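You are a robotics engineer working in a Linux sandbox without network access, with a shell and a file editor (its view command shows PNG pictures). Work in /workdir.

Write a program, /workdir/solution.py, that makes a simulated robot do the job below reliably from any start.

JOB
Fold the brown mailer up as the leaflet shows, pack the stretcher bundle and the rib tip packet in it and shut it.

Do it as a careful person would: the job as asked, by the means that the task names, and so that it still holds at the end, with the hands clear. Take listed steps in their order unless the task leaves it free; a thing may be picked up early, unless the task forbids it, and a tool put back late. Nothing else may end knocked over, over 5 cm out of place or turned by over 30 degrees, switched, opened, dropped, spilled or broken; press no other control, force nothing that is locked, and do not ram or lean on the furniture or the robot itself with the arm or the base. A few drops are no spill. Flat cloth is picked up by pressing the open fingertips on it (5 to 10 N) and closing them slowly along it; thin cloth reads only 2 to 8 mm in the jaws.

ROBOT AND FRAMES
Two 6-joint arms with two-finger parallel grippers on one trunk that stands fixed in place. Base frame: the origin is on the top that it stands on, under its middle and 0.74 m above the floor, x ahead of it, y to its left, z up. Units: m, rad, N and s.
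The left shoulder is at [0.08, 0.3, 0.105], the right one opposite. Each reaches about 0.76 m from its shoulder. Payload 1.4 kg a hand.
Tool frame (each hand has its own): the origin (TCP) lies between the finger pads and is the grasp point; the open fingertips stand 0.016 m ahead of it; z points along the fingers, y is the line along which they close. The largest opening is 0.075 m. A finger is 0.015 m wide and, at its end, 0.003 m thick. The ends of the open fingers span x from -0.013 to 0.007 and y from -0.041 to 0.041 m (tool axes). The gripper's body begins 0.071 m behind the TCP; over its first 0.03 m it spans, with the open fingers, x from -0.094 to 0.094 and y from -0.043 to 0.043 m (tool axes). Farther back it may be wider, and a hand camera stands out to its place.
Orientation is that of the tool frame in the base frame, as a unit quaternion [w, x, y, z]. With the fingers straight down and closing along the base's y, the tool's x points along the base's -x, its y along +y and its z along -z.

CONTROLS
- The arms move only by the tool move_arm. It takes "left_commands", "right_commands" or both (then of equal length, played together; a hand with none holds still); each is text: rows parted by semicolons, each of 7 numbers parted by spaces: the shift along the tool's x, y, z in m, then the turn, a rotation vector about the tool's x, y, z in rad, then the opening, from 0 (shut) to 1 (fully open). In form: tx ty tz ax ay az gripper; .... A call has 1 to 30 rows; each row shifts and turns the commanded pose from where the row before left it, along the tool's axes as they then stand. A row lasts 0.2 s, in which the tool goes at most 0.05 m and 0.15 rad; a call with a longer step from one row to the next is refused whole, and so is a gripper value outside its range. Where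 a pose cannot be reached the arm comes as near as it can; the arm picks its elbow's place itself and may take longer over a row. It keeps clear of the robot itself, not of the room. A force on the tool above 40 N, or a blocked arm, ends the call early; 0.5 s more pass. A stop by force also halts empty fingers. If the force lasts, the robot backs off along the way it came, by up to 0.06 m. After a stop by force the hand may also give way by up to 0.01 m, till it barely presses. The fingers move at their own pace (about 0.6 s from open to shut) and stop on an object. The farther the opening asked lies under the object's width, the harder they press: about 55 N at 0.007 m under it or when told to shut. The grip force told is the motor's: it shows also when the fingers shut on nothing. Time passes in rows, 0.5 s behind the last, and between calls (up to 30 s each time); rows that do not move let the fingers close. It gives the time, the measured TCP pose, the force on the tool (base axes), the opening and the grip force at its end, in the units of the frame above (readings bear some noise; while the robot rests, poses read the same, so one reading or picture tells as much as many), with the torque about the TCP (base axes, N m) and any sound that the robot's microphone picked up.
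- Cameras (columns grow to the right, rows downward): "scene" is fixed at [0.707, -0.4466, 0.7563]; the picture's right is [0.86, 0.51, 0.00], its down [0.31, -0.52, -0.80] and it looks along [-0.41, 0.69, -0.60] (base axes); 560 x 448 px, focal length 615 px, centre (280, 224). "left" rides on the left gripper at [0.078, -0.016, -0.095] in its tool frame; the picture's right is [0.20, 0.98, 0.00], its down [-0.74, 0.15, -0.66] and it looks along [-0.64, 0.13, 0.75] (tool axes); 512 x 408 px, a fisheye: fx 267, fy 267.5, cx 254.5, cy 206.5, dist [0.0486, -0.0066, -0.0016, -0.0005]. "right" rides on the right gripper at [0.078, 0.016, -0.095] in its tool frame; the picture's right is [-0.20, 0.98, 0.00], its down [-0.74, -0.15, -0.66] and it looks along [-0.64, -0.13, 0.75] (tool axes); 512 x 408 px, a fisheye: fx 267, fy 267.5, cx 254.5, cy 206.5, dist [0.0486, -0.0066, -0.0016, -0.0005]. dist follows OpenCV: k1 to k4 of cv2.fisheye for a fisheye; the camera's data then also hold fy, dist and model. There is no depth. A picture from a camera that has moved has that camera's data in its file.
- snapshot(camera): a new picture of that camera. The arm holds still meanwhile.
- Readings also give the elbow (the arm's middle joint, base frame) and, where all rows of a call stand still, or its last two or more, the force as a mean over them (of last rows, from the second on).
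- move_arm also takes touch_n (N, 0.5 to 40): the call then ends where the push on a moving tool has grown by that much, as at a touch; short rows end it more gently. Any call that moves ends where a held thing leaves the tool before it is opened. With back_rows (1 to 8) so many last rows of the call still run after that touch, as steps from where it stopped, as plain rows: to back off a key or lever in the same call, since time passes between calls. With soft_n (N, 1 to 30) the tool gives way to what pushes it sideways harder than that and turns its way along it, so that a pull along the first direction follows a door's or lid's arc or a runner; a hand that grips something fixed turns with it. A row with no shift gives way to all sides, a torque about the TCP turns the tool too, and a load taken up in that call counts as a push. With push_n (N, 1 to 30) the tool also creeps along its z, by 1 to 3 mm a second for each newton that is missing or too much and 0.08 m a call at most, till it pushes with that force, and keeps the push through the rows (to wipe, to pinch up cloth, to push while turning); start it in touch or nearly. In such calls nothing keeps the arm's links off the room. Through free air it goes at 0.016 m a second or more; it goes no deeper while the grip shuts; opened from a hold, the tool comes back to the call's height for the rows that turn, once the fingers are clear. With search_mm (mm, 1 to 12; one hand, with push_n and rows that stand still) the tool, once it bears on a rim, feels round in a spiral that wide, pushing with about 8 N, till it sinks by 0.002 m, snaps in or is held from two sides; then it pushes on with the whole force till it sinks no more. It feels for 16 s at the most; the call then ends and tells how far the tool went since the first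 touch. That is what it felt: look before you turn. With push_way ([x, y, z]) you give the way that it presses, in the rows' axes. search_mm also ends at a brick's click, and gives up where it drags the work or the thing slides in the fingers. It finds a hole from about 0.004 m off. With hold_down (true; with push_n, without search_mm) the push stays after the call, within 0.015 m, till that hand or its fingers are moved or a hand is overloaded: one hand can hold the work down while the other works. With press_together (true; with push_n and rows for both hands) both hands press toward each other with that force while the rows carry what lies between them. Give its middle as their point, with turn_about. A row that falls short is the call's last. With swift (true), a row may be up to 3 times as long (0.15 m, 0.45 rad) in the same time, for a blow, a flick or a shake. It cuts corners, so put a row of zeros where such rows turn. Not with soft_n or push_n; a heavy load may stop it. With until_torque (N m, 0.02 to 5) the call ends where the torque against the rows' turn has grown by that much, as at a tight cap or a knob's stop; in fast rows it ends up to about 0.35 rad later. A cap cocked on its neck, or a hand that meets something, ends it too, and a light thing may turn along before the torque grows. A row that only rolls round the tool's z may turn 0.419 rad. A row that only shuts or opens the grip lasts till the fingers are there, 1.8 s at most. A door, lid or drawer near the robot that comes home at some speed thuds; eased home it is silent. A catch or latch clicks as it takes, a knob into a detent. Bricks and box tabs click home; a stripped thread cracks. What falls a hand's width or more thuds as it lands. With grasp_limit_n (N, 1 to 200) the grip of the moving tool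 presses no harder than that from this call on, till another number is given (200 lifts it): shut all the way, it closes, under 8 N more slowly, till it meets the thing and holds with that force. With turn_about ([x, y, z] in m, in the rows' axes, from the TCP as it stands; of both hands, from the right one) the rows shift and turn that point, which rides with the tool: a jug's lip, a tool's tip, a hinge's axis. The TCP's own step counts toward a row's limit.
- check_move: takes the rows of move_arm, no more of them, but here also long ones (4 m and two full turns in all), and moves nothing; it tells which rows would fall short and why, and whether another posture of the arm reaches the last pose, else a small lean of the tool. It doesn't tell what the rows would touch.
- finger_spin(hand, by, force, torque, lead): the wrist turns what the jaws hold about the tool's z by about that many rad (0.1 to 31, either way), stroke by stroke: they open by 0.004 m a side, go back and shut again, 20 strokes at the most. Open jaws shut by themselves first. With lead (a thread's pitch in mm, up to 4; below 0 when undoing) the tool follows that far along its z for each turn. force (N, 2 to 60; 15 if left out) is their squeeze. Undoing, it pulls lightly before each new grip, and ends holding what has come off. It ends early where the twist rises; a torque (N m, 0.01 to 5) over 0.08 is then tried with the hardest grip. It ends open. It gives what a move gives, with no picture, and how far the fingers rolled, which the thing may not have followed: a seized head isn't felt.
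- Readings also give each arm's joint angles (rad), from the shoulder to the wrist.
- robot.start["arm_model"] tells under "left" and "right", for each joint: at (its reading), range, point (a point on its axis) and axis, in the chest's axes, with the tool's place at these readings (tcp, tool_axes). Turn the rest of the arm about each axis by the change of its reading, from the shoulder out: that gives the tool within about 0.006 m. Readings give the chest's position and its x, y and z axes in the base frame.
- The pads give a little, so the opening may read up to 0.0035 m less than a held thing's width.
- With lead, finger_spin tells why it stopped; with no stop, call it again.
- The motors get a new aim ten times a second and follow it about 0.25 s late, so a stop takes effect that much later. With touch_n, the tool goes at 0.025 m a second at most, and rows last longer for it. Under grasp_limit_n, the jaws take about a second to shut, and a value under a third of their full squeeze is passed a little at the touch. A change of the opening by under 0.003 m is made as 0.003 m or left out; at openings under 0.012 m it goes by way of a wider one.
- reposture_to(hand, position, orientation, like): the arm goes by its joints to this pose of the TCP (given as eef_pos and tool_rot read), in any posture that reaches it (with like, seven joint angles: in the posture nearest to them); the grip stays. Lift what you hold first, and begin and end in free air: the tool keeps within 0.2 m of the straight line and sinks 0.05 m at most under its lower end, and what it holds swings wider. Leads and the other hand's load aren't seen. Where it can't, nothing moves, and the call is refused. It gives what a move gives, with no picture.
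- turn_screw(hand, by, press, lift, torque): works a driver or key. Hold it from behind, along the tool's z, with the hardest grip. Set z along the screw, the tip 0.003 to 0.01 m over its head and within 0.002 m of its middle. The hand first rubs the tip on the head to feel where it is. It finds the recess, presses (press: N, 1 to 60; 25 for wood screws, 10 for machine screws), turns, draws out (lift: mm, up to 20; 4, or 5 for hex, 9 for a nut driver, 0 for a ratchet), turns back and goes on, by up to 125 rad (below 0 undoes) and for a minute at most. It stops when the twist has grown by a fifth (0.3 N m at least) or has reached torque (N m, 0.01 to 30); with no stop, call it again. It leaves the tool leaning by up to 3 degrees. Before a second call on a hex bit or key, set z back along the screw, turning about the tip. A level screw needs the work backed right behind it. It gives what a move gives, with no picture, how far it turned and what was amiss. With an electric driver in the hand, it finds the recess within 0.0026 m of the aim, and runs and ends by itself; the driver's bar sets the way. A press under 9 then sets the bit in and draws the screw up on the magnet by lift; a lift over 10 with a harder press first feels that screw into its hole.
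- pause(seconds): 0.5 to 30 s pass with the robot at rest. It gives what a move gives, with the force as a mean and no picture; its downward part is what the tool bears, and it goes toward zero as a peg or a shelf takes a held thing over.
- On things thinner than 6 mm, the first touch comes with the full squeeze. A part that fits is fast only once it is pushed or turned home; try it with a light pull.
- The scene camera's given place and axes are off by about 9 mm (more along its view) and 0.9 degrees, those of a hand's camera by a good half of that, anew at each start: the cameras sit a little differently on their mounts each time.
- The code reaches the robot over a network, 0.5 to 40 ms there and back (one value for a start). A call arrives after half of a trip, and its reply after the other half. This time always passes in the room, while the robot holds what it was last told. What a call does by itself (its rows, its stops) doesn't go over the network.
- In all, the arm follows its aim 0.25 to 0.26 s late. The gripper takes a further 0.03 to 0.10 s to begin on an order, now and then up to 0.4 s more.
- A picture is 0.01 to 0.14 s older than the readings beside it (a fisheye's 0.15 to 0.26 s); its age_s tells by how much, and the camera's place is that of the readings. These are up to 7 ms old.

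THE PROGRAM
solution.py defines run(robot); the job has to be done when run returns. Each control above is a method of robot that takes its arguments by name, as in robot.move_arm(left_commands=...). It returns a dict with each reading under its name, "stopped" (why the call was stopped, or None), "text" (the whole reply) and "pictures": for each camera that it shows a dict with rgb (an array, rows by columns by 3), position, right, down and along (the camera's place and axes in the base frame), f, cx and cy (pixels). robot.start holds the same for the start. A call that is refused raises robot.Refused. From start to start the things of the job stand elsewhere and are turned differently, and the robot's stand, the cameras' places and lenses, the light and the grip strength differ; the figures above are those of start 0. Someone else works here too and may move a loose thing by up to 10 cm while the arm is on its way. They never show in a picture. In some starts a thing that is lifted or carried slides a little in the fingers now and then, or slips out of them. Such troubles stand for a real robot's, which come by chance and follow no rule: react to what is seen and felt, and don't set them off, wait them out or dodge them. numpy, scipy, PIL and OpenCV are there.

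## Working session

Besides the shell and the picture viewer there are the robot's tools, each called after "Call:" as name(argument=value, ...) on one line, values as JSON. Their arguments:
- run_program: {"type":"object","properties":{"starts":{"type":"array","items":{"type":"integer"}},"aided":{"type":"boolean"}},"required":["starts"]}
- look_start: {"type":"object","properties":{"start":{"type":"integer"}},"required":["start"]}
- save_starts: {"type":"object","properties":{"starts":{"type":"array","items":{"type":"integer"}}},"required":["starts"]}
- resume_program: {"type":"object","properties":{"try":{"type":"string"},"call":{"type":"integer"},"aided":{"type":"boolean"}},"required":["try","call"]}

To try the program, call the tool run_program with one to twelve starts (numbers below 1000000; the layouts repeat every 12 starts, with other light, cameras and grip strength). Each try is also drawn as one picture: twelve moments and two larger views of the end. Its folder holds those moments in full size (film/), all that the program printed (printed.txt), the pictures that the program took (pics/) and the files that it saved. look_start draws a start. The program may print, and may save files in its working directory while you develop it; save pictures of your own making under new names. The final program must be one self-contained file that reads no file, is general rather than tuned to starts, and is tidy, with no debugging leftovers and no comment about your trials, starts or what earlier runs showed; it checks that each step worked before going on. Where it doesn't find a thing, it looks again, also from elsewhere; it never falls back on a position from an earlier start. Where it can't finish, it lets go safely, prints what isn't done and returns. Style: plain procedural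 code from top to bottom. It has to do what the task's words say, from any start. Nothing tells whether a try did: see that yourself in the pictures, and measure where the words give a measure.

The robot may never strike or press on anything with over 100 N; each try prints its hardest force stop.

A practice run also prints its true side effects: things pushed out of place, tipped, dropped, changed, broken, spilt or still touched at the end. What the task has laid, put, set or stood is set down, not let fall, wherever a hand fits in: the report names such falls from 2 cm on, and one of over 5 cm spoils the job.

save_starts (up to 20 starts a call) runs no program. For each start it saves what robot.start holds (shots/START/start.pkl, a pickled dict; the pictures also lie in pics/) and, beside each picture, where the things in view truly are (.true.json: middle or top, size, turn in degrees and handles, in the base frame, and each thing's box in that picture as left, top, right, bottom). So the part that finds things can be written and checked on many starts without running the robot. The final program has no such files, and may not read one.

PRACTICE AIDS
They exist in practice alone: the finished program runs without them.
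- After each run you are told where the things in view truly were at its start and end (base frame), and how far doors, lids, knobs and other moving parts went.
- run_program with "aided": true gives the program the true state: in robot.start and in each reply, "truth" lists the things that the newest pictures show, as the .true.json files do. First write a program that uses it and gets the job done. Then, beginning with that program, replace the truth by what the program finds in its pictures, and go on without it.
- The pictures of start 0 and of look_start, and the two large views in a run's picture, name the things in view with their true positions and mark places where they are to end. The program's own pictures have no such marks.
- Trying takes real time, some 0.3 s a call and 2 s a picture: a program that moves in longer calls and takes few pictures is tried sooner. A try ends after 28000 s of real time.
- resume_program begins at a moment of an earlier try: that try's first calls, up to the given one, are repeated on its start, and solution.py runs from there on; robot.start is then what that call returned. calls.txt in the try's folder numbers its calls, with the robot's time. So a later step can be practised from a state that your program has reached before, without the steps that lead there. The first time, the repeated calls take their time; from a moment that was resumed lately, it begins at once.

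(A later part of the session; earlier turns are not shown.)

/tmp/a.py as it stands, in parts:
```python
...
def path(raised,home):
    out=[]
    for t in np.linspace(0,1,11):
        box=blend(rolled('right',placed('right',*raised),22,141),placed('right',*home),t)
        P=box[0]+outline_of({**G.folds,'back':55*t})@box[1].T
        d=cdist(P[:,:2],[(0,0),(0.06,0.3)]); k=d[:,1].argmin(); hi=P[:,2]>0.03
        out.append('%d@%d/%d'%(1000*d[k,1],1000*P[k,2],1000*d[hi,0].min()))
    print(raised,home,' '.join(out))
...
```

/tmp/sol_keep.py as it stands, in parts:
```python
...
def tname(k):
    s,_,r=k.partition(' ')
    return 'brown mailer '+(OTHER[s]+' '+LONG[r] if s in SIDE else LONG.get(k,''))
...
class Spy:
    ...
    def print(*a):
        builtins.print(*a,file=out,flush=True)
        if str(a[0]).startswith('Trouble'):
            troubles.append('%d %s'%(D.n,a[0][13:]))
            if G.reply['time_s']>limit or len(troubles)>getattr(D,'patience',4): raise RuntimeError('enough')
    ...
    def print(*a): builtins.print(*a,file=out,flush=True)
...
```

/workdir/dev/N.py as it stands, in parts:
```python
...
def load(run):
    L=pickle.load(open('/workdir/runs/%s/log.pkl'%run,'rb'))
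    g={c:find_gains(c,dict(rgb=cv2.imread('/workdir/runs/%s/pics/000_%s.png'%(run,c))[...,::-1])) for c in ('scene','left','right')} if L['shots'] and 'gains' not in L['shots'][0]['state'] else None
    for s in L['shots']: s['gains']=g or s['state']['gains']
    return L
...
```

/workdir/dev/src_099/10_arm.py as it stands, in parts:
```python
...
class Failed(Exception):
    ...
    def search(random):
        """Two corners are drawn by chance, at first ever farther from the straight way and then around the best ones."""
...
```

```bash
cd /workdir && cat src/20_box*; cat src/50_walls*
```

```text
# ---------------------------------------------------------------- the mailer's shape
# Its frame: the origin under the middle of the bottom, x toward the front wall, z up. Sizes in mm.

CARD = 0.003
Panel = namedtuple('Panel', 'parent point axis outline')


def cut_panels():
    ear = [(55.5, 97.3), (114, 97.3), (114, 100), (111.5, 126), (96, 145.3), (59, 145.3), (55.5, 141)]
    notch = [(116.5 - 11 * cosd(a), 11 * sind(a)) for a in range(-90, 91, 30)]
    tuck = [(-222, 86.5), (-262, 86.5), (-271, 84), (-277.5, 77.5), (-280, 68.5)]
    inner = [(50, 170.7), (50, 231), (36, 231), (36, 234), (18, 234), (18, 231)]
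    wing = [(-218, 89.4), (-120, 89.4), (-123, 108), (-132, 125), (-146, 138), (-164, 145), (-198, 145)]

    def oblong(x0, x1, y0, y1):
        return [(x0, y0), (x1, y0), (x1, y1), (x0, y1)]

    def mirrored(outline, x, y):
        return [(x * a, y * b) for a, b in outline[::x * y]]

    cuts = {'bottom': (None, (0, 0), Z, oblong(-54, 54, -100.7, 100.7)),
            'front': ('bottom', (54, 0), -Y, [(54, 97.3), (54, -97.3), (116.5, -97.3)] + notch + [(116.5, 97.3)]),
            'back': ('bottom', (-54, 0), Y, oblong(-117, -54, -97.3, 97.3)),
            'lid': ('back', (-117, 0), Y, oblong(-222, -117, -89.4, 89.4)),
            'tuck': ('lid', (-222, 0), Y, tuck + mirrored(tuck, 1, -1))}
    for h, s in SIDE.items():
        for name, parent, y, outline in (('front ear', 'front', 97.3, ear),
                                         ('back ear', 'back', 97.3, mirrored(ear, -1, 1)),
                                         ('outer', 'bottom', 100.7, oblong(-54, 54, 100.7, 163.7)),
                                         ('top', h + ' outer', 163.7, oblong(-50, 50, 163.7, 170.7)),
                                         ('inner', h + ' top', 170.7, inner + mirrored(inner, -1, 1)),
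                                         ('wing', 'lid', 89.4, wing)):
            cuts[h + ' ' + name] = (parent, (0, s * y), s * X, mirrored(outline, 1, s))
    return {name: Panel(parent, V(*point, 500 * CARD) / 1000, axis, np.array(outline) / 1000)
            for name, (parent, point, axis, outline) in cuts.items()}


PANELS = cut_panels()


def panel_poses(box, folds):
    """Each panel's turn and shift out of the flat blank's frame, for a box pose and fold angles in degrees."""
    poses = {}
    for name, panel in PANELS.items():
        p, R = poses.get(panel.parent, box)
        fold = turned(panel.axis * rad(folds.get(name, 0)))
        poses[name] = p + R @ (panel.point - fold @ panel.point), R @ fold
    return poses


def inside(outline, points):
    a, b = outline[:, None], np.roll(outline, -1, 0)[:, None]
    x, y = points[:, 0], points[:, 1]
    cross = a[..., 0] + (y - a[..., 1]) * (b[..., 0] - a[..., 0]) / (b[..., 1] - a[..., 1] + 1e-12)
    return (((a[..., 1] > y) != (b[..., 1] > y)) & (x < cross)).sum(0) % 2 == 1


def rim_points(step=0.004):
    """Points along every panel's rim: the panel's number, the place and the way outward."""
    found = []
    for k, panel in enumerate(PANELS.values()):
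        for a, b in zip(panel.outline, np.roll(panel.outline, -1, 0)):
            n, (u, v) = max(1, int(np.linalg.norm(b - a) / step)), unit(b - a)
            found += [(k, [*(a + (b - a) * (i + 0.5) / n), CARD / 2], [v, -u, 0]) for i in range(n)]
    return [np.array(column) for column in zip(*found)]


RIM_PANEL, RIM_POINT, RIM_OUT = rim_points()


def first_hit(poses, eye, rays):
    """The number of the panel that each ray meets first (-1: none), and how far away."""
    nearest, which = np.full(len(rays), 9.0), np.full(len(rays), -1)
    for k, (name, (p, R)) in enumerate(poses.items()):
        o, d = (eye - p) @ R, rays @ R
        s = (CARD / 2 - o[2]) / np.where(np.abs(d[:, 2]) < 1e-9, 1e-9, d[:, 2])
        hit = (s > 0) & (s < nearest) & inside(PANELS[name].outline, o[:2] + s[:, None] * d[:, :2])
        nearest[hit], which[hit] = s[hit], k
    return which, nearest


RIM_CUT = first_hit(panel_poses((ZERO, np.eye(3)), {}), Z, unit(RIM_POINT + 0.001 * RIM_OUT - Z))[0] < 0


def mailer_balls():
    found = []
    for name, (p, R) in panel_poses(G.box, G.folds).items():
        outline = PANELS[name].outline
        x, y = (np.linspace(a + 0.003, b - 0.003, 2 + int((b - a) / 0.015)) for a, b in zip(outline.min(0), outline.max(0)))
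        grid = np.stack(np.meshgrid(x, y, CARD / 2), -1).reshape(-1, 3)
        grid = grid[inside(outline, grid)]
        found.append(np.column_stack([p + grid @ R.T, np.full(len(grid), 0.005)]))
    return np.vstack(found)


def good_balls(name):
    (c, B), size = G.goods[name], GOODS[name].size
    return np.array([(*(c + t * size[0] * B[:, 0]), 0.6 * size[1]) for t in np.linspace(-0.45, 0.45, 7)])


def things_in_the_way():
    """Balls that cover the mailer, the board and the goods that still lie on it."""
    found = [G.board, mailer_balls()] if G.box else [G.board]
    return np.vstack(found + [good_balls(name) for name in G.goods])


def placed(h, x, y, heading):
    """A pose of the mailer on the table, written for work with the right hand."""
    return for_hand(h, V(x, y, 0), Rz(rad(heading)))


def on_box(h, point, R, grip=None, force=ZERO, torque=ZERO, tip=ZERO, box=None):
    """The aim that puts the tool's point `tip` at a point (mm) of the mailer's frame, written for the right hand."""
    p, B = G.box if box is None else box
    M = np.diag([1.0, -SIDE[h], 1.0])
    point, R = for_hand(h, np.asarray(point, float) / 1000 - R @ tip, R)
    return Aim(p + B @ point, B @ R, grip, B @ M @ force, -SIDE[h] * B @ M @ torque)


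# ---------------------------------------------------------------- the front and back walls

def spring(angle):
    """The moment (N m) that bends a long crease to this angle for the first time."""
    return 0.004 * angle + 0.04 * (angle > 0)


def blend(a, b, t):
    """A pose of the mailer on the way from one to another."""
    return between(Aim(*a), Aim(*b), float(np.clip(t, 0, 1)))[:2]


def points_of(box, outline):
    return box[0] + outline @ box[1].T


def free_space(points):
    """How much more room than they need points of the mailer have beside the board and, if high up, the robot."""
    posts = cdist(points[:, :2], [(0, 0), foot('left')[:2], foot('right')[:2]])
    posts[:, 1:] -= np.interp(points[:, 2:], (0.05, 0.08), (0.009, 0.028))      # the shoulders stand out
    return min(np.interp(cdist(points, G.board[:, :3]).min(), (0, 0.012, 0.02), (-0.03, -0.002, 0)),
               np.min(posts[points[:, 2] > 0.03], initial=1) - 0.056)


def find_place(box, work, sweep=None, ahead=(-2, 0, 1), turns=range(-4, 5), avoid=None):
    """The pose nearest to `box` that has room for the mailer, or the points it will `sweep`, and for some aims on it.

    The mailer also keeps away from the balls in `avoid`."""
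    (c, B), outline = G.box, outline_of(G.folds)[::3]

    def worth(change):
        p, R = box[0] + change * [1, 1, 0], Rz(change[2] / 0.12) @ box[1]
        points = sweep((p, R)) if sweep else points_of((p, R), outline)
        gaps = [free_space(points), 0 if avoid is None else gap(np.insert(points, 3, 0.025, 1), avoid)]
        for h, aim in work:
            aim = Aim(p + R @ B.T @ (aim.p - c), R @ B.T @ aim.R, None, R @ B.T @ aim.force, R @ B.T @ aim.torque)
            gaps += [room(h, aim) - 0.012, gap(fine_balls(h, ik(h, aim.p, aim.R), 0.3), G.board) - 0.006]
        return 10 * min(0, *gaps) - np.linalg.norm(change), (p, R)

    best = worth(ZERO)
    for change in sorted(itertools.product(ahead, range(-10, 11), turns), key=np.linalg.norm):
        if -np.linalg.norm(change) / 100 > best[0]:
            best = max(best, worth(V(*change) / 100), key=lambda found: found[0])
    print('   place', (1000 * (best[1][0] - box[0])).round(), round(heading_of(best[1][1]) - heading_of(box[1])), round(1000 * best[0]))  # dbg
    return best[1]


PRESS_POINTS = np.array([(x, s * y, 3) for s in (-1, 1) for x, y in
                         ((0, 200), (0, 133), (0, 75), (-35, 85), (85, 75), (-85, 75), (-85, 30), (82, 120), (-82, 120),
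                          (-170, 65), (-178, 113))]) / 1000


def pressing(point, R, box):
    return Aim(box[0] + box[1] @ point - R @ TIP, R, 0.0)


def drag_holds(target):
    """For each hand a place to press on the blank and a turn of the tool that leave room all the way to a target."""
    boxes = [blend(G.box, target, t) for t in (0, 0.5, 1)]
    turns = [downward(heading, lean, toward) for heading in range(0, 360, 45)
             for lean, toward in ((0, 0), (20, 0), (20, 70), (20, -70), (15, 140), (15, -140))]
    holds = {h: [] for h in SIDE}
    for point in PRESS_POINTS:
        if max((c + B @ point)[0] for c, B in boxes) < G.edge - 0.025:
            for h in SIDE:
                found = []
                for R in turns:
                    aims = [pressing(point, R, box) for box in boxes]
                    spare = room(h, shifted(aims[0], 0.04 * Z))
                    if spare > 0.03:
                        found.append((min(spare, *(room(h, aim) for aim in aims + [shifted(aims[2], 0.04 * Z)])), point, R, aims))
                holds[h] += [f for f in sorted(found, key=lambda f: -f[0])[:6] if f[0] > 0.03]
    best = (0, None)
    for left in holds['left']:
        for right in holds['right']:
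            span = np.linalg.norm(left[1] - right[1])
            worth = min(left[0], right[0], 0.07) + min(span, 0.3) / 5
            if span > 0.18 and worth > best[0] and all(apart(a, b) > 0.035 for a, b in zip(left[3], right[3])):
                best = worth, {'left': left[1:3], 'right': right[1:3]}
    return best[1]


def drag(holds, target, push=7.0):
    """Press on the flat blank with both hands and slide it to a target, unless it has been moved meanwhile."""
    def press(box, rub, felt):
        """Each hand's hold is set right, along the axes `felt`, by where its fingers have come to rest."""
        aims = {h: pressing(*holds[h], box) for h in SIDE}
        move(0.012, **{h: [aims[h]._replace(force=rub[h] - push * Z)] for h in SIDE})
        lags = {h: aims[h].p - tool(h)[0] for h in SIDE}
        holds.update({h: (point - box[1].T @ lags[h] * felt, R) for h, (point, R) in holds.items()})
        st('press', *SIDE)
        return lags

    for h in SIDE:
        swing(h, shifted(pressing(*holds[h], G.box), 0.04 * Z))
    before = G.box
    if observe() and gap_between(before, G.box)[0] > 0.015:
        return
    G.box = before
    move(0.01, **{h: [shifted(pressing(*holds[h], G.box), -0.003 * Z)] for h in SIDE})
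    for _ in range(4):
        if all(lag[2] < 0.0015 for lag in press(G.box, dict.fromkeys(SIDE, ZERO), X + Y + Z).values()):
            break
    rub = {h: 0.6 * push * unit(pressing(*holds[h], target).p - tool(h)[0]) for h in SIDE}
    for t in (0.3, 0.6, 0.85, 1, 1):
        for h, lag in press(blend(G.box, target, t), rub, Z).items():
            rub[h] = np.clip(rub[h] + 150 * lag * [1, 1, 0], -10, 10)
    aims = {h: pressing(*holds[h], target) for h in SIDE}
    move(0.01, **{h: [aims[h]._replace(force=-push * Z / 2), shifted(aims[h], 0.04 * Z)] for h in SIDE})
    G.box = target


def drag_toward(goal):
    """Slide the blank as far toward a goal as the hands' reach and the board allow."""
    outline = outline_of(G.folds)[::3]
    needed = free_space(points_of(G.box, outline)) - 0.002
    for shift, turn in ((1, 1), (1, 0.6), (0.6, 0.6), (0.6, 0.3), (0.3, 0.3), (0.6, 0), (0.3, 0), (0, 0.3)):
        target = blend(G.box, goal, shift)[0], blend(G.box, goal, turn)[1]
        if all(free_space(points_of(blend(G.box, target, t), outline)) > needed for t in np.linspace(0.1, 1, 10)):
            holds = drag_holds(target)
            if holds:
                return drag(holds, target)
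    raise Failed('the hands find no way to slide the blank')


def edge_place():
    """Where the front wall can be pinched, with room for the blank to turn there."""
    def sweep(box):
        return np.vstack([points_of((box[0], Rz(-SIDE[G.first] * rad(turn)) @ box[1]), outline) for turn in range(0, 31, 5)])

    outline = outline_of(G.folds)[::3]
    return find_place(placed(G.first, G.edge - 0.04, 0.14, np.interp(G.edge, (0.3, 0.43), (-43, -52))), [], sweep, [0], [0])


def drag_to_edge():
    """Slide the blank until a corner of its front wall stands out over the table's edge."""
    goal = edge_place()
    for tries in range(8):
        shift, turn = gap_between(G.box, goal)
        print('drag', round(shift, 3), round(turn, 1))  # dbg
        if shift < 0.012 and turn < 3.5 + tries / 3:
            return
        drag_toward(goal)
        for h in SIDE:
            park(h)
        find_mailer()
    raise Failed('the blank could not be brought to the edge of the table')


def on_front(h, angle, y, lean, grip=None, depth=44, press=0.0, moment=0.0, box=None):
    """The aim that pinches the front wall, standing at `angle`, `depth` mm from its crease."""
    up, inward = V(cosd(angle), 0, sind(angle)), V(-sind(angle), 0, cosd(angle))
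    R = frame(sind(lean) * Y - cosd(lean) * up, inward)
    torque = np.cross(-depth / 1000 * up, -press * Z) - moment * Y
    return on_box(h, V(54, y, 1.5) + depth * up, R, grip, -press * Z, torque, box=box)


def check_pinch(h):
    p, R = tool(h)
    shift, turn = gap_between((p, R), G.aim[h])
    if not 0.001 < width(h) < 0.007:
        raise Failed('the %s hand has no hold of the card' % h)
    if shift > 0.035 or turn > 12:
        raise Failed('the %s hand is held back' % h)


def take(h, pinch, *names, distance=0.07, rise=0.0, tilted=False):
    """Look from close by, then pinch the card; `pinch` gives the aim for what is known of the mailer."""
    swing(h, shifted(backed(pinch(), distance), rise * Z))
    sight(h, *names, tilted=tilted)
    go(h, *[backed(pinch(), distance)] * (3 if rise else 1), pinch(), step=0.018)
    st('before pinch', h)
    set_grip(h, 0)
    check_pinch(h)


def leave(h, distance=0.06):
    """Stop pressing, let go, draw back and park."""
    slack = G.aim[h]._replace(force=ZERO, torque=ZERO)
    opening = np.clip(G.grip[h] or width(h) / 0.075 + 0.3, 0.45, 1)
    go(h, slack, slack, slack._replace(grip=opening), grasp_limit_n=200)
    go(h, slack, backed(slack, distance), step=0.025)
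    park(h)
    if G.holder == h:
        G.holder = None


def fold_front():
    """Fold the front wall far over and hold it there for a while, so that it then stands upright."""
    h = G.first
    if G.folds['front'] < 60:
        drag_to_edge()

    def pinch():
        aim = on_front(h, G.folds['front'], 60, 38, 0.45)
        return aim._replace(R=aim.R @ Rz(rad(-4) * SIDE[h]))

    take(h, pinch, distance=0.066, rise=0.1)
    home = find_place(placed(h, min(0.28, G.edge - 0.04), 0.14, 0), [(h, on_front(h, a, 60, 38)) for a in (90, 145)])
    start = G.folds['front']
    go(h, *(on_front(h, a, 60, 38, press=2 + spring(a) / 0.1, moment=spring(a), box=blend(G.box, home, (a - max(40, start)) / 65))
            for a in np.arange(148, start, -5)[::-1]), step=0.02)
    st('fold', h)
    G.box, G.folds['front'] = home, 60
    check_pinch(h)
    G.reply = G.robot.pause(seconds=30)
    st('held', h)
    go(h, *(on_front(h, a, 60, 38, press=(a - 80) / 10, moment=(a - 88) / 100) for a in range(138, 87, -10)), step=0.02)
    G.folds.update({'front': 88, 'left front ear': -14, 'right front ear': -14})
    leave(h)
    observe()


def on_back_ear(h, angle, grip=None, press=0.0, moment=0.0, box=None):
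    """The aim that pinches the hand's own back ear, and the wing beside it, with the back wall at `angle`."""
    up, outward = V(-cosd(angle), 0, sind(angle)), V(-sind(angle), 0, -cosd(angle))
    bent = turned(-rad(np.interp(angle, (115, 150), (0, 14))) * up)
    R = bent @ frame(sind(57) * Y - cosd(57) * up, outward)
    torque = np.cross(0.035 * Y - 0.046 * up, -press * Z) + moment * Y
    return on_box(h, V(-54, -97, 1.5) + 46 * up - 23 * bent @ Y, R, grip, -press * Z, torque, box=box)


def back_way(h):
    return [on_back_ear(h, a, None, 3 + spring(a) / 0.1, spring(a)) for a in range(65, 156, 5)]


def rolled(h, box, angle, pivot):
    """The mailer with a hand's own side lifted, turned about a line `pivot` mm beyond its middle."""
    point, R = for_hand(h, pivot / 1000 * Y, Rx(-rad(angle)))
    return box[0] + box[1] @ (point - R @ point), box[1] @ R


def way_down(h, tipped, home):
    """The tipped mailer's poses on its way down to the table, each with the share of that way.

    Its far side is lifted first, since the table bends the ear and the flap there up into each other's way.
    It keeps its distance from the robot until the lid has risen."""
    lifted = rolled(h, tipped, -8, -120)
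    way = [(t, blend(lifted, home, t)) for t in np.linspace(0, 1, 6)]
    return [(t, (p + (t - t ** 3) * max(0, lifted[0][0] - home[0][0]) * X, R)) for t, (p, R) in way]


def back_places(h):
    """Where the blank is tipped, and where its back wall is folded; on the way the lid rises past the robot."""
    outlines = [outline_of({**G.folds, 'back': 62 * t})[::3] for t, _ in way_down(h, G.box, G.box)]

    def sweep(raised, home):
        way = way_down(h, rolled(h, raised, 22, 141), home)
        return np.vstack([points_of(box, outline) for (_, box), outline in zip(way, outlines)])

    pinch, folding = on_back_ear(h, 0, box=rolled(h, G.box, 22, 141)), [(h, aim) for aim in back_way(h)[::6]]
    tipping = [(h, pinch), (h, backed(pinch, 0.05))]
    usual = placed(h, min(0.29, G.edge - 0.025), 0.125, 8)
    home = find_place(usual, folding, lambda box: points_of(box, outlines[-1]))
    for _ in range(2):
        raised = find_place(placed(h, 0.34, 0.125, 15), tipping, lambda box: sweep(box, home), range(-2, 3))
        home = find_place(usual, folding, lambda box: sweep(raised, box), range(-2, 1 + int((G.edge - usual[0][0] - 0.01) * 100)))
    return raised, home


def fold_back():
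    """One hand tips the blank by its front wall, so that the other can pinch the back ear and fold the wall by it."""
    h, g = G.first, OTHER[G.first]

    def handle(box, press=0.0):
        return on_front(g, 88, 0, 25, press=press, box=box)

    take(g, lambda: handle(G.box)._replace(grip=0.5))
    G.holder = g
    raised, home = back_places(h)
    go(g, *(handle(rolled(h, blend(G.box, raised, t), 25 * t, 141)) for t in np.linspace(0.2, 1, 5)), step=0.015)
    st('raised', g)
    check_pinch(g)
    p, R = rolled(h, raised, 22, 141)
    G.box = p + (tool(g)[0] - G.aim[g].p) * [1, 1, 0], R
    G.folds.update({g + ' outer': 12, g + ' top': 6, g + ' inner': 5})
    observe(tilted=True)
    take(h, lambda: on_back_ear(h, G.folds['back'], 0.5), distance=0.05, tilted=True)
    way = [(t, max(0, G.folds['back']) * (1 - t) + 62 * t, box) for t, box in way_down(h, G.box, home)]
    move(0.012, **{h: [on_back_ear(h, a, None, 2 * t ** 3 + spring(a) / 0.1, spring(a), box) for t, a, box in way],
                   g: [handle(box, 3 * t ** 3) for t, a, box in way]})
    st('down', h, g)
    G.box = home
    G.folds.update({'back': 62, g + ' outer': 0, g + ' top': 0, g + ' inner': 0})
    check_pinch(h)
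    leave(g)
    go(h, *back_way(h), step=0.02)
    st('fold', h)
    check_pinch(h)
    go(h, *(on_back_ear(h, a, press=(a - 80) / 10, moment=(a - 85) / 100) for a in range(145, 84, -10)), step=0.02)
    G.folds['back'] = 74
    leave(h)
    observe()
```

```bash
cd /workdir && cat src/60_sides*; cat dev/x2.py; grep -A45 "== 12" runs/101_start236/log.txt | cut -c1-170
```

```text
# ---------------------------------------------------------------- the side walls

def pointing(heading, elevation, roll):
    """Tool axes with the fingers pointing down at `elevation` toward a heading, their broad side `roll` right of up."""
    z = V(cosd(elevation) * cosd(heading), cosd(elevation) * sind(heading), -sind(elevation))
    right = V(sind(heading), -cosd(heading), 0)
    return frame(z, np.cross(cosd(roll) * np.cross(right, z) + sind(roll) * right, z))


def ear_way(h, wall):
    """The aims with which the shut fingertips push an ear round its crease, nearly flat against its wall."""
    s, height, radius = (1, 28, 34) if wall == 'front' else (-1, np.interp(G.folds['back'], (75, 88), (23, 27)), 31.5)
    R = pointing(78, 40, 0) if s > 0 else pointing(136, 54, -155)
    hinge = V(s * (54 + height / np.tan(rad(G.folds[wall]))), -97.3, height)
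    aims = []
    for angle in (-30 if s > 0 else -26, 0, 30, 60, 90, 115, 140, 158, 172):
        out, ahead = V(-s * sind(angle), -cosd(angle), 0), V(-s * cosd(angle), sind(angle), 0)
        point = hinge + (radius + 8 * (angle < 0)) * out - 4 * ahead
        aims.append(on_box(h, point, R, 0.0, 290 / radius * spring(max(angle, 0)) * ahead, tip=TIP))
    return aims


def holding(g, box=None, press=8.0):
    """The aim of the hand that holds the front wall upright."""
    return on_front(g, 88, -50, 35, press=press, box=box)


def hold_at(g, box):
    """Slide the mailer to a place by its front wall and hold it down there."""
    if G.holder == OTHER[g]:
        leave(G.holder)
    if not G.holder:
        take(g, lambda: holding(g, press=0)._replace(grip=0.5))
        G.holder = g
    go(g, holding(g, press=0), *(holding(g, blend(G.box, box, t), 0) for t in (0.33, 0.67, 1)), holding(g, box), step=0.02)
    check_pinch(g)
    G.box = box
    observe()


def set_down_at(g, box):
    """Leave the mailer at a place."""
    shift, turn = gap_between(G.box, box)
    if shift > 0.015 or turn > 6:
        hold_at(g, box)
    if G.holder:
        leave(G.holder)
        observe()


def beside(h, aim, out, up):
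    """An aim shifted out to the hand's own side of the mailer, and up (mm)."""
    return shifted(aim, G.box[1] @ V(0, out * SIDE[h], up) / 1000)


def fold_ear(h, wall):
    swing(h, beside(h, ear_way(h, wall)[0], 70, 24))
    sight(h)
    way = ear_way(h, wall)
    go(h, way[0], step=0.02)
    st('at ear', h)
    go(h, *way[1:], step=0.01)
    st('ear', h)
    square = way[4]._replace(force=ZERO)
    go(h, way[6]._replace(force=way[6].force / 2), square, beside(h, square, 70, 24), step=0.015)
    G.folds['%s %s ear' % (h, wall)] = 90


# The inner fingertip's way round a side flap: its x, y and z and the opening (mm), the fingers' elevation and
# their tilt toward the front wall (degrees), and the push along y and z (N).
SCOOP = ((6, -245, 22, 0, 30, 0, 0, 0), (6, -197, 18, 0, 30, 0, 0, 0), (6, -180, 68, 0, 30, 0, 1, 1),
         (6, -160, 85, 20, 32, 0, 1, 1), (6, -145, 93, 42, 35, 0, 1, 0.5), (6, -128, 98, 62, 39, 0, 1.2, 0.5),
         (6, -100, 100, 62, 46, 0, 1.5, 0), (6, -76, 95, 62, 48, 0, 1.5, -1), (6, -64, 87, 56, 50, 0, 0.5, -1.5),
         (6, -62, 75, 50, 62, 0, 0.5, -2), (6, -190, 100, 62, 52, 0, 0, 0))
OVER = ((8, -180, 88, 62, 68, 18, 0, 0), (8, -145, 90, 62, 64, 18, 0.5, 0), (8, -112, 100, 62, 56, 18, 1.2, 0),
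        (8, -76, 95, 62, 52, 18, 1.5, -1))
OVER_CURLED = ((8, -150, 92, 70, 42, 18, 0, 0), (8, -120, 92, 70, 41, 18, 0, 0), (8, -88, 92, 70, 41, 18, 1.5, 0),
               (8, -57, 92, 68, 44, 18, 2.5, 0))
DOWN = ((8, -64, 86, 55, 52, 18, 0.5, -1.5), (8, -62, 73, 48, 65, 18, 0.5, -2), (6, -62, 55, 43, 80, 15, 0.5, -3),
        (4, -64, 38, 40, 90, 10, 0, -2), (3, -68, 28, 35, 90, 7, 0, -1), (3, -81, 28, 22, 90, 7, 0, 0))


def roll_aim(h, x, y, z, opening, elevation, tilt, *push):
    R = Ry(rad(tilt)) @ pointing(np.interp(elevation, (40, 60), (85, 90)), elevation, 90)
    return on_box(h, (x, y, z), R, opening / 75, V(0, *push), tip=TIP + opening / 2000 * Y)


def side_place(h):
    """Where a hand can fold the ears and the flap on its own side."""
    box = placed(h, min(0.26, G.edge - 0.08), *((0.09, 10) if h == G.first else (0.03, 15)))
    aims = [beside(h, ear_way(h, wall)[k], out, out / 3) for wall in ('front', 'back') for k, out in ((0, 70), (0, 0), (4, 70), (4, 0), (8, 0))]
    aims += [beside(h, roll_aim(h, *SCOOP[k]), 0, up) for k, up in ((0, 45), (0, 0), (9, 0), (-1, 0))]
    return find_place(box, [(OTHER[h], holding(OTHER[h]))] + [(h, aim) for aim in aims])


def fold_ears(h):
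    hold_at(OTHER[h], side_place(h))
    fold_ear(h, 'front')
    fold_ear(h, 'back')
    park(h)
    if h == G.first:
        G.folds['back'] = 56
    expect({h + ' front ear': 90, h + ' back ear': 90})


def lift_flap(h):
    """Get under the side flap while the other hand tips the mailer, and curl it, so that it stays up by itself."""
    g, G.heard = OTHER[h], ''
    if min(G.folds[h + ' front ear'], G.folds[h + ' back ear']) < 60:
        fold_ears(h)
    hold_at(g, side_place(h))
    swing(h, beside(h, roll_aim(h, *SCOOP[0]), 0, 45))
    level = G.box
    sight(h)
    way = [roll_aim(h, *point) for point in SCOOP]
    go(g, holding(g, level, 0), holding(g, rolled(h, level, 17, 141 if h == G.first else 101), 0.5), step=0.015)
    st('rolled', g)
    go(h, *way[:2], step=0.015)
    go(g, holding(g, level), step=0.015)
    st('level', h, g)
    go(h, *way[2:-1], step=0.013)
    st('curl', h)
    go(h, *way[8:5:-1], way[-1], step=0.015)
    park(h)
    G.folds[h + ' top'] = 30
    expect({h + ' outer': 48})


def tip_on_box(h):
    """Where the middle between the fingertips is in the mailer's frame (mm), written for the right hand."""
    (p, R), (c, B) = tool(h), G.box
    return for_hand(h, 1000 * B.T @ (p + R @ TIP - c), R)[0]


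def on_wall(h, y, z, opening, push=0):
    """The aim with the fingers astride a side wall."""
    return roll_aim(h, 3, y + opening / 2, z, opening, 90, 7, 0, -push)


def squeeze(h):
    """Squeeze the inner wall upright. Its tabs scrape over the floor and stick, so the grip is eased and renewed."""
    go(h, on_wall(h, -96, 31, 0), step=0.01)
    for _ in range(6):
        set_grip(h, 0, grasp_limit_n=200)
        st('squeezed %.0fN' % G.reply[h + '_gripper_force'], h)
        if width(h) < 0.011:
            return
        set_grip(h, 0, grasp_limit_n=8)
        st('eased %.0fN' % G.reply[h + '_gripper_force'], h)


def seat_tabs(h):
    """Squeeze the side wall and rub it down with a light grip, until its tabs click."""
    for _ in range(4):
        squeeze(h)
        wall = tip_on_box(h)[1]
        set_grip(h, 0, grasp_limit_n=13)
        for push in (23, 30):
            if 'click' not in G.heard and width(h) < 0.012:
                go(h, *[on_wall(h, wall, 28, 0, push)] * 2, step=0.005)
                st('rubbed %.0fN' % G.reply[h + '_gripper_force'], h)
        go(h, on_wall(h, wall, 28, 0), step=0.01)
        set_grip(h, 0.22, grasp_limit_n=200)
        st('opened', h)
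        if 'click' in G.heard:
            break
    go(h, on_wall(h, wall, 31, 23), on_wall(h, wall, 88, 24), step=0.02)


def on_far_ear(h, angle, grip=None, press=0.0):
    """The aim that pinches the hand's own back ear from above, with the back wall at `angle`."""
    up, inward = V(-cosd(angle), 0, sind(angle)), V(sind(angle), 0, cosd(angle))
    R = frame(sind(39) * Y - cosd(39) * up, inward)
    return on_box(h, V(-54, -126, 1.5) + 44 * up, R, grip, -press * Z, np.cross(0.035 * Y - 0.042 * up, -press * Z))


def roll_way(h):
    return [roll_aim(h, *point) for point in (OVER if G.folds[h + ' inner'] < 40 else OVER_CURLED) + DOWN]


def rolling_work(h):
    way = roll_way(h)
    return [(h, aim) for aim in (backed(way[0], 0.03), *way[::3], on_wall(h, -96, 28, 0, 30))]


def square_back(g):
    """Hold the back wall upright, since its ear would else keep the first side wall from clicking home."""
    work = [(g, holding(g)), (g, backed(on_far_ear(g, 55), 0.06)), (g, on_far_ear(g, 88)), *rolling_work(OTHER[g])]
    set_down_at(g, find_place(placed(g, min(0.28, G.edge - 0.04), -0.035, 27), work))
    take(g, lambda: on_far_ear(g, G.folds['back'], 0.5), 'back', distance=0.06)
    G.holder = g
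    go(g, *(on_far_ear(g, a, press=6) for a in np.linspace(G.folds['back'], 89, 4)), step=0.015)
    st('square', g)
    G.folds['back'] = 87
    observe()


def roll_flap(h):
    """Roll the side flap over the ears, until the fingers stand astride the wall."""
    g = OTHER[h]
    if h == G.first:
        square_back(g)
    else:
        hold_at(g, find_place(side_place(h), [(g, holding(g)), *rolling_work(h)]))
    swing(h, backed(roll_way(h)[0], 0.03))
    sight(h)
    way = roll_way(h)
    go(h, *way[:4], step=0.013)
    st('over', h)
    go(h, *way[4:9], step=0.01)
    st('astride', h)
    follow(h, way[8:])
    if tip_on_box(h)[2] > 45:
        raise Failed('the fingers did not get astride the side wall')
    G.folds[h + ' outer'] = 90
    if h != G.first:
        leave(g)


def lock_side(h):
    """Roll the side flap in and press its tabs home."""
    if 'click' not in G.heard:
        roll_flap(h)
        G.folds.update({h + ' outer': 51, h + ' top': 52, h + ' inner': 63})
        seat_tabs(h)
        if 'click' not in G.heard:
            raise Failed('the side wall did not click home')
    G.folds.update({h + ' outer': 90, h + ' top': 83, h + ' inner': 97, 'back': 88})
    park(h)
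    if G.holder:
        leave(G.holder)
    observe()
def behind_back(g, gap, push=0):
    return on_box(g, (-57 - gap, 15, 56), pointing(65, 42, 0), 0.0, push * X, tip=TIP)
def v1():
    G.folds.update(lid=90,tuck=90); find_mailer('lid'); G.folds['tuck']=60; find_mailer('lid','tuck')
    h=G.first; g=OTHER[h]
    swing(g, behind_back(g, 30)); sight(g)
    go(g, behind_back(g, -3), step=0.008); st('stop',g)
    swing(h, shifted(on_tuck(h, G.folds['lid'], 50, 60, 47), 0.03 * Z))
    sight(h, 'tuck'); look('scene')
    stop=G.aim[g]; L=G.folds['lid']; print(L)
    for lid,tuck,op,r,push in ((L,50,60,47,0),(L-3,65,60,47,0.5),(L-6,80,60,46,2),(L-9,92,56,44,3),(42,102,52,43,4),(42,110,49,43,4)):
        move(0.008,**{h:[on_tuck(h,lid,tuck,op,r)],g:[stop._replace(force=push*G.box[1]@X)]}); st('arc',h,g)
    look('scene'); look(h)
    follow(h, lowering(h, (46, 52, 58, 62, 65, 65)), lambda p,R: lid_angle(h,p,R)>67)
    st('end',g); look('scene')
def run(robot): G.wood=np.load('/workdir/dev/wood97.npy'); trial(robot,'095_start97',397,v1)
361 == 12 the right wing done t=846 box 275,3,0 th 12 |fw=91 bw=90 lt=61? Lfe=90 Lbe=90? Low=90 Lwt=81 Liw=98 Llw=89 Rfe=90 Rbe=90? Row=90 Rwt=85 Riw=95 Rlw=93?
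   place [0. 0. 0.] 0 0
   363 S 329/338 m0.10 moved 6 err [7 0 0] 1.7 
   367 S 411/428 m0.10 moved 0 err [ 7 -1  0] 1.6 
   370 R 134/169 m0.01 moved 6 err [6 4 0] 0.8  dq [-0.1 -0.3 -0.2 -0.4  0.3  0. ]
371 arc box 267,32,0 th -4 |l=6 lt=86 | r tip [-28 -14 160] err [0 1 6] 1deg w56.1
372 follow [0. 0. 0.] box 267,31,0 th -4 |l=9 lt=100 | r tip [-12 -17 149] err [ 2 -2 -2] 2deg w52.3
373 follow [-0.7  0.1  0.5] box 267,31,0 th -4 |l=14 lt=103 | r tip [ -5 -17 142] err [ 1 -2 -2] 1deg w52.1
374 follow [-0.9  0.3  0.7] box 267,31,0 th -4 |l=18 lt=108 | r tip [ -1 -16 136] err [-2 -1  0] 1deg w52.1
375 follow [-0.5  0.8  0.3] box 267,31,0 th -4 |l=25 lt=110 | r tip [  6 -16 128] err [-1 -1 -1] 1deg w52.3
376 follow [-0.4  1.1  0.2] box 267,31,0 th -4 |l=32 | r tip [ 11 -16 120] err [ 0 -1 -1] 1deg w52.3
377 follow [-0.4  1.2  0.3] box 267,32,0 th -4 |l=38 lt=112 | r tip [ 16 -15 112] err [0 0 0] 1deg w52.5
378 follow [-0.4  1.4  0.2] box 267,31,0 th -4 |l=45 lt=117 | r tip [ 19 -15 104] err [-1  0  1] 1deg w48.9
   379 S 185/192 m0.06 moved 5 err [8 1 0] 1.5 l-4 lt-7
380 follow [0. 0. 0.] box 267,32,0 th -4 |l=48 | r tip [ 21 -16 101] err [ 1 -1  0] 1deg w48.9
   lid angle 52 r 67
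381 follow [-0.2  0.3 -0.2] box 267,32,0 th -4 |l=54 | r tip [ 23 -15  92] err [2 0 1] 1deg w48.9
   lid angle 58 r 65
382 follow [-0.4  0.5 -0.4] box 267,32,0 th -4 |l=62 | r tip [ 26 -15  82] err [ 2  0 -1] 1deg w48.9
   lid angle 65 r 65
383 follow [-0.8  0.6 -0.1] box 255,31,0 th -4 |l=69 | r tip [ 17 -17  74] err [-8 -2 -4] 2deg w48.9
   lid angle 67 r 55
384 follow [0. 0. 0.] box 255,31,0 th -4 | | r tip [ 19 -17  73] err [-7 -2 -3] 3deg w48.9
   lid angle 69 r 56
385 follow [ 1.  -0.   0.7] box 255,31,0 th -4 |fw=88 l=75 lt=108 | r tip [ 22 -17  72] err [-6 -2 -5] 3deg w48.7
   lid angle 74 r 56
386 follow [ 1.8 -0.5  2. ] box 261,28,0 th -3 |lt=101 | r tip [ 26 -18  74] err [-8 -3 -4] 4deg w58.0
   lid angle 74 r 55
387 follow [ 2.7 -0.5  2.6] box 272,26,0 th -3 |l=82 lt=96 | r tip [ 40 -18  73] err [ 0 -3 -6] 2deg w66.1
   lid angle 82 r 61
388 follow [ 2.4 -0.6  3.8] box 273,26,0 th -3 |l=86 lt=94 | r tip [ 42 -19  71] err [-2 -3  0] 2deg w70.3
   lid angle 85 r 61
389 follow [2.8 0.5 3. ] box 273,26,0 th -3 |l=91 lt=88 | r tip [ 42 -18  66] err [-2 -3  1] 2deg w70.3
   lid angle 90 r 60
390 follow [3.5 2.  1.6] box 273,26,0 th -3 | | r tip [ 42 -19  65] err [-2 -4  0] 2deg w70.3
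   lid angle 90 r 61
391 follow [4.  3.5 0.5] box 273,26,0 th -3 | | r tip [ 41 -19  64] err [-3 -3 -1] 2deg w70.3
   lid angle 91 r 60
   395 S 427/433 m0.03 moved 13 err [7 0 0] 2.2 l-8
395 == 13 the lid done t=913 box 273,26,0 th -3 |fw=89? bw=91? l=91? lt=88? Lfe=90? Lbe=90? Low=90 Lwt=81 Liw=98 Llw=89 Rfe=90? Rbe=90? Row=90? Rwt=85? Riw=95? Rlw=93?
397 == linger done t=945 box 273,26,0 th -3 |fw=89? bw=91? l=91? lt=88? Lfe=90? Lbe=90? Low=90 Lwt=81 Liw=98 Llw=89 Rfe=90? Rbe=90? Row=90? Rwt=85? Riw=95? Rlw=93?
```

```bash
cd /workdir && for r in runs/096* runs/098*; do echo $r; cat $r/log.txt | cut -c1-220 | tail -40; done; grep -A22 "== 12" runs/095_start97/log.txt | cut -c1-170
```

```text
runs/096_start97
runs/098_start97
   398 S 196/220 m0.01 moved 36 err [1 3 0] -0.0 lt+39
   399 S 221/232 m0.02 moved 1 err [0 3 0] -0.2 lt+6
   402 R 182/194 m0.02 moved 3 err [2 1 0] 0.3  dq [ 0.1 -0.  -0.2  0.4  0.4 -2. ]
403 stop box 251,-34,0 th 1 |fw=91 bw=91 l=52 lt=51 Lfe=90? Lbe=90? Low=90 Lwt=81 Liw=98? Llw=89 Rfe=90? Rbe=90 Row=90 Rwt=82 Riw=97 Rlw=89 | r tip [-59   8  52] err [-5 -7 -4] 1deg w0.0
   405 L 154/162 m0.03 moved 6 err [ 0 -5  0] -0.9  dq [-0.3 -0.2 -0.1  0.   0.2  0.2]
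51.1721591575815
407 arc box 251,-33,0 th 1 | | l tip [ 49  16 138] err [3 1 5] 1deg w60.4 | r tip [-56  13  53] err [-4 -7 -3] 1deg w0.0
408 arc box 251,-34,0 th 1 |lt=59 | l tip [ 43  14 125] err [ 4 -1 -2] 1deg w60.4 | r tip [-56  13  53] err [-4 -6 -3] 1deg w0.0
409 arc box 252,-33,0 th 0 |l=59 lt=68 | l tip [ 31  14 118] err [ 1 -1 -3] 1deg w60.4 | r tip [-54  14  55] err [-1 -5 -1] 0deg w0.0
410 arc box 253,-33,0 th 0 |l=66 lt=64 | l tip [ 24  14 116] err [ 2 -1 -2] 1deg w56.5 | r tip [-53  14  55] err [-1 -5 -1] 0deg w0.0
411 arc box 253,-33,0 th 0 | | l tip [ 23  13 114] err [ 5 -2  1] 1deg w52.6 | r tip [-52  14  55] err [ 0 -5 -1] 1deg w0.0
412 arc box 253,-33,0 th 0 | | l tip [ 24  11 113] err [ 9 -4  3] 2deg w48.9 | r tip [-53  14  55] err [ 0 -5 -1] 0deg w0.0
415 follow [0. 0. 0.] box 253,-33,0 th 0 |l=81 | l tip [32 20 88] err [ 11   4 -12] 4deg w48.8
   lid angle 67 r 68
416 follow [-1.8  0.4  3.2] box 253,-33,0 th 0 | | l tip [31 17 87] err [ 9  1 -4] 3deg w48.9
   lid angle 66 r 69
417 follow [-3.3  0.2  4.1] box 253,-33,0 th 0 |l=85 lt=60 | l tip [32 14 85] err [ 8 -1  1] 3deg w49.0
   lid angle 66 r 71
418 follow [-4.5  0.   3.7] box 252,-33,0 th 0 |lt=56 | l tip [32 10 85] err [ 7 -5  7] 4deg w48.9
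   lid angle 66 r 72
419 follow [-5.6  0.4  2.2] box 252,-33,0 th 0 |lt=53 | l tip [32  9 84] err [ 6 -6 10] 4deg w48.8
   lid angle 66 r 73
420 follow [-6.9  0.7 -0.1] box 252,-33,0 th 0 | | l tip [32  9 83] err [ 6 -6  9] 4deg w48.9
   lid angle 66 r 73
420 end box 252,-33,0 th 0 | | r tip [-53  15  55] err [-1 -5 -1] 0deg w0.0
363 == 12 the left wing done t=848 box 263,-22,0 th -29 |fw=91 bw=89 lt=61? Lfe=90 Lbe=90? Low=90 Lwt=81 Liw=98 Llw=89? Rfe=90 Rbe=90? Row=90 Rwt=82 Riw=97 Rlw=89
   place [0. 0. 0.] 0 0
   365 S 229/292 m0.08 moved 32 err [24  4  0] -0.7 
   369 S 284/363 m0.09 moved 1 err [25  4  0] -1.3 
   371 L 159/174 m0.03 moved 32 err [-4 -8  0] -1.9 lt-4 dq [ 0.  -0.1 -0.1 -0.3 -0.1 -0.5]
   372 S 251/331 m0.09 moved 0 err [25  4  0] -1.1 
373 arc box 251,-31,0 th 1 |bw=91 l=12 lt=77 | l tip [-31  12 160] err [-3 -3  6] 1deg w56.1
374 follow [0. 0. 0.] box 251,-31,0 th 1 |l=22 lt=82 | l tip [-19  13 148] err [-4 -1 -3] 0deg w52.2
375 follow [0.5 0.8 0.7] box 254,-29,0 th 0 |l=27 | l tip [ -8  16 142] err [-2  1 -3] 0deg w52.4
376 follow [0.6 1.  1.2] box 254,-29,0 th 0 |l=34 | l tip [  0  16 134] err [ 0  1 -3] 1deg w52.4
377 follow [0.4 1.2 1.7] box 254,-29,0 th 0 |l=40 | l tip [  6  17 127] err [ 0  2 -2] 1deg w52.2
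378 follow [0.4 0.9 1.9] box 254,-29,0 th 0 |l=45 | l tip [ 12  17 119] err [ 1  2 -2] 1deg w52.2
379 follow [0.2 0.7 2.2] box 254,-29,0 th 0 |l=51 | l tip [ 16  17 110] err [ 1  2 -2] 1deg w52.2
380 follow [0.  0.4 2.6] box 254,-29,0 th 0 |l=58 | l tip [ 20  17 100] err [ 1  2 -3] 1deg w48.4
   381 S 126/177 m0.04 moved 2 err [19  1  0] -1.3 l+7 lt+27
382 follow [0. 0. 0.] box 254,-29,0 th 0 |l=63 | l tip [21 18 94] err [ 1  2 -6] 2deg w48.3
   lid angle 57 r 62
383 follow [-0.2  0.4  1.7] box 249,-29,0 th 1 |l=67 | l tip [18 20 86] err [-3  4 -6] 2deg w48.3
   lid angle 61 r 58
384 follow [0.1 0.  2.9] box 249,-29,0 th 1 |l=70 | l tip [20 18 80] err [-3  3 -4] 1deg w48.3
   lid angle 65 r 59
385 follow [ 0.6 -0.3  3.7] box 248,-29,0 th 1 |l=72 | l tip [22 17 76] err [-3  1 -2] 1deg w48.3
   lid angle 68 r 60
```

```bash
cd /workdir/dev && cat > c35.py <<'E'
# state of the pinch while the lid comes down
import sys,os,re
from N import *
for pat in sys.argv[1:]:
  for d in sorted(glob.glob('/workdir/runs/%s*'%pat)):
    if not os.path.exists(d+'/log.pkl'): continue
    L=pickle.load(open(d+'/log.pkl','rb')); txt=open(d+'/log.txt').read()
    m=re.search(r'^(\d+) arc .*\| ([lr]) tip',txt,re.M)
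    if not m: continue
    n=int(m[1]); h={'l':'left','r':'right'}[m[2]]
    out=[]
    for e in L['log']:
        if n<=e['n']<n+11:
            T=e['truth']; out.append('%2.0f/%3.0f/%3.1f'%(T[tname('lid')]['now'],T[tname('tuck')]['now'],e['r'][h+'_gripper_force']))
    print(os.path.basename(d)[:12].ljust(12),' '.join(out),flush=True)
E
python3 c35.py 104 103 101 100 095
```

```text
104_start238  6/ 87/0.3 15/ 90/1.0 23/ 89/0.9 29/ 88/1.2 35/ 88/1.5 41/ 88/1.7 48/ 88/1.2 55/ 92/1.4 63/ 90/2.2 65/ 88/1.0
103_start238  6/ 84/1.1 10/102/0.4 11/113/0.4 10/121/0.4  6/124/1.6  1/ 68/0.1  1/ 68/0.1  1/ 68/0.2  1/ 68/0.0  1/ 68/0.1
101_start221  8/ 80/0.9 11/ 95/0.6 16/101/0.8 22/104/0.9 29/106/1.4 36/108/1.1 42/111/1.6 49/116/1.8 51/116/3.1 57/116/2.4
101_start228  4/ 89/0.6  9/100/0.3 14/101/1.0 18/107/0.4 25/108/0.9 31/110/1.2 38/111/1.8 46/116/2.4 48/116/2.5 54/116/2.5
101_start229  6/ 82/0.0 12/ 91/0.8 15/ 97/1.1 21/100/0.6 27/104/0.7 34/106/1.8 40/108/1.6 47/113/1.5 49/112/3.4 55/112/2.9
101_start230  6/ 84/0.9 10/ 99/0.4 15/104/0.3 16/110/0.6 24/112/1.4 31/115/1.5 37/115/1.9 44/120/2.4 46/120/3.3 53/120/3.5
101_start231  7/ 86/0.7 17/ 94/0.7 21/ 95/0.7 28/ 99/1.2 32/105/0.9 35/113/0.5 41/116/0.7 45/125/2.3 50/124/3.2 56/124/3.5
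101_start232  6/ 84/0.3  9/ 97/0.8 14/100/1.3 20/104/0.9 26/107/1.4 32/109/0.7 39/111/0.8 45/117/2.2 48/117/3.3 54/117/2.9
101_start233  7/ 83/0.4  9/101/0.5 16/102/1.0 22/104/0.6 30/107/1.3 34/111/1.6 39/114/1.0 45/121/2.1 47/120/3.0 54/121/2.8
101_start234  6/ 81/0.0 11/ 93/0.7 15/ 96/0.1 21/100/0.6 28/102/0.7 34/104/1.3 41/106/1.0 46/112/1.6 49/112/3.0 55/112/2.8
101_start235  7/ 80/0.7 11/ 93/1.1 16/ 96/0.2 22/ 98/0.7 29/102/1.5 36/104/1.5 42/106/1.2 49/112/2.4 52/112/2.6 58/112/3.4
101_start236  6/ 86/0.4  9/100/0.8 14/103/0.4 18/108/1.4 25/110/1.3 32/112/1.6 38/112/2.3 45/117/2.3 48/117/2.7 54/117/2.3
101_start237  7/ 83/0.6 10/100/0.7 14/101/0.7 19/104/0.0 26/107/0.7 32/110/1.1 39/112/0.9 43/123/2.0 46/122/3.0 52/122/2.9
101_start238  6/ 86/0.6 10/101/0.1 11/110/0.3 11/116/0.5 13/123/1.5 10/123/2.5  5/118/45.9 10/118/17.6 15/119/14.0 20/120/7.0
100_start216  6/ 83/0.3 11/ 92/1.2 16/ 96/1.0 23/ 99/0.9 29/100/1.8 35/102/1.9 42/105/1.2 49/110/2.6 51/109/2.8 58/108/2.9
100_start217  6/ 84/1.2 10/ 94/1.1 16/ 96/0.9 23/ 99/1.3 29/101/1.8 36/103/1.6 42/105/1.4 47/112/2.2 50/112/2.9 56/112/2.6
100_start218  5/ 89/0.7  9/101/0.5 14/104/0.2 20/106/0.8 26/107/1.8 33/110/1.4 39/111/1.6 46/116/2.3 49/116/3.6 57/116/3.1
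100_start219  6/ 86/0.6 11/ 96/0.6 15/101/0.4 20/105/0.5 27/107/1.1 33/109/1.0 40/111/1.2 46/116/1.7 49/115/2.2 55/115/2.5
100_start220  6/ 86/0.5 10/ 98/0.9 15/101/0.1 21/105/1.0 28/107/1.5 34/108/1.1 41/111/1.8 47/119/2.0 50/118/2.9 56/118/3.4
100_start222  6/ 82/0.1 11/ 93/1.3 17/ 94/1.3 23/ 99/1.2 30/100/1.7 36/101/1.1 42/104/1.5 49/109/2.2 52/109/3.3 57/109/2.4
100_start223  7/ 84/0.2 11/100/0.7 14/106/1.1 16/114/0.9 22/118/0.7 27/123/1.2 32/125/1.0 39/130/2.5 41/131/1.4 48/131/2.6
100_start224  5/ 92/0.2  9/102/0.9 14/104/0.9 18/108/1.0 24/109/1.1 31/111/1.9 38/112/1.5 45/117/1.5 48/117/2.9 55/117/2.8
100_start225  6/ 85/0.3 10/ 98/0.6 12/104/0.4 15/111/0.2 21/114/0.7 28/116/1.0 35/118/1.1 42/122/2.3 44/122/2.8 50/122/3.1
100_start226  5/ 90/0.6 10/ 99/0.5 15/102/1.2 21/104/1.3 28/105/0.9 34/106/1.5 40/108/1.3 48/116/2.7 49/116/2.6 56/116/2.7
100_start227  6/ 81/0.0 10/ 94/1.1 15/ 97/0.8 22/101/0.9 29/103/1.3 35/106/1.3 42/108/1.3 48/114/1.8 50/113/2.5 56/113/2.4
095_start120  6/ 88/0.7 10/ 99/1.1 14/101/1.5 21/106/1.1 27/107/1.2 34/109/1.6 41/111/1.6 47/120/2.1 49/119/2.5 55/119/3.2
095_start121  6/ 92/1.1  9/104/0.5 12/110/0.8 14/115/0.3 18/119/1.0 25/121/1.1 29/126/0.9 35/130/2.5 38/131/1.7 45/132/2.5
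095_start122  6/ 88/0.1 10/ 98/1.4 16/ 99/1.7 22/105/0.8 28/106/1.1 35/106/2.2 41/107/1.5 48/112/2.9 51/111/2.9 60/110/2.6
095_start126  6/ 85/0.3 12/ 94/0.8 16/ 98/0.8 22/101/1.1 29/104/1.2 35/106/0.9 41/108/1.0 47/113/1.5 50/112/3.0 56/112/3.0
095_start127  6/ 83/0.4 10/ 96/0.9 15/100/0.7 21/103/0.8 27/107/1.1 33/110/0.4 40/111/1.2 47/116/2.4 49/116/3.1 55/116/2.8
095_start130  5/ 91/0.8 10/ 98/1.0 16/101/0.9 22/101/2.1 28/103/1.5 34/105/1.8 42/107/1.3 48/114/2.0 49/116/2.7 56/116/3.1
095_start131  5/ 86/0.6 11/ 95/0.7 16/ 97/0.3 23/100/1.4 29/102/1.1 36/102/2.2 43/104/1.5 49/109/2.6 52/109/2.7 58/109/2.3
095_start133  5/ 90/0.4 10/101/0.7 16/102/0.8 22/102/0.9 29/103/2.1 35/104/1.5 42/107/2.3 48/112/2.5 51/112/3.2 58/112/2.6
095_start142  5/ 90/0.2 10/ 97/0.6 16/ 97/1.1 23/ 98/1.3 30/ 99/2.3 37/100/1.7 43/101/2.1 49/110/1.7 51/110/2.6 57/110/2.4
095_start65   7/ 78/0.7 11/ 93/0.9 18/ 96/2.0 24/ 98/1.6 30/100/1.8 37/101/2.3 43/102/2.3 50/106/2.2 52/105/2.6 57/105/2.3
095_start70   6/ 82/0.9 10/ 96/0.3 15/ 98/0.5 20/102/0.9 26/105/0.5 32/109/1.2 38/112/0.5 44/117/1.3 47/117/3.0 53/117/2.7
095_start97  12/ 77/0.9 22/ 82/0.7 27/ 82/1.2 34/ 81/0.7 40/ 81/0.8 45/ 81/0.8 51/ 82/0.5 58/ 83/1.1 63/ 83/0.8 67/ 83/0.1
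```

```bash
cd /workdir && ls runs/098_start97/pics runs/104_start238/pics | head -40; python3 - <<'E'
import cv2,glob,numpy as np
f=sorted(glob.glob('/workdir/runs/098_start97/pics/*left.png'))[-1:]+sorted(glob.glob('/workdir/runs/104_start238/pics/*left.png'))[-2:]
print(f); cv2.imwrite('/workdir/pics/m.png',np.hstack([cv2.imread(x) for x in f]))
E
```

```text
runs/098_start97/pics:
449_scene.json
449_scene.png
450_scene.json
450_scene.png
453_right.json
453_right.png
456_left.json
456_left.png
457_scene.json
457_scene.png
464_scene.json
464_scene.png
465_left.json
465_left.png
472_scene.json
472_scene.png

runs/104_start238/pics:
388_scene.json
388_scene.png
392_scene.json
392_scene.png
394_left.json
394_left.png
403_scene.json
403_scene.png
421_scene.json
421_scene.png
424_scene.json
424_scene.png
426_left.json
426_left.png
430_scene.json
430_scene.png
446_scene.json
446_scene.png
448_scene.json
448_scene.png
['/workdir/runs/098_start97/pics/465_left.png', '/workdir/runs/104_start238/pics/394_left.png', '/workdir/runs/104_start238/pics/426_left.png']
```

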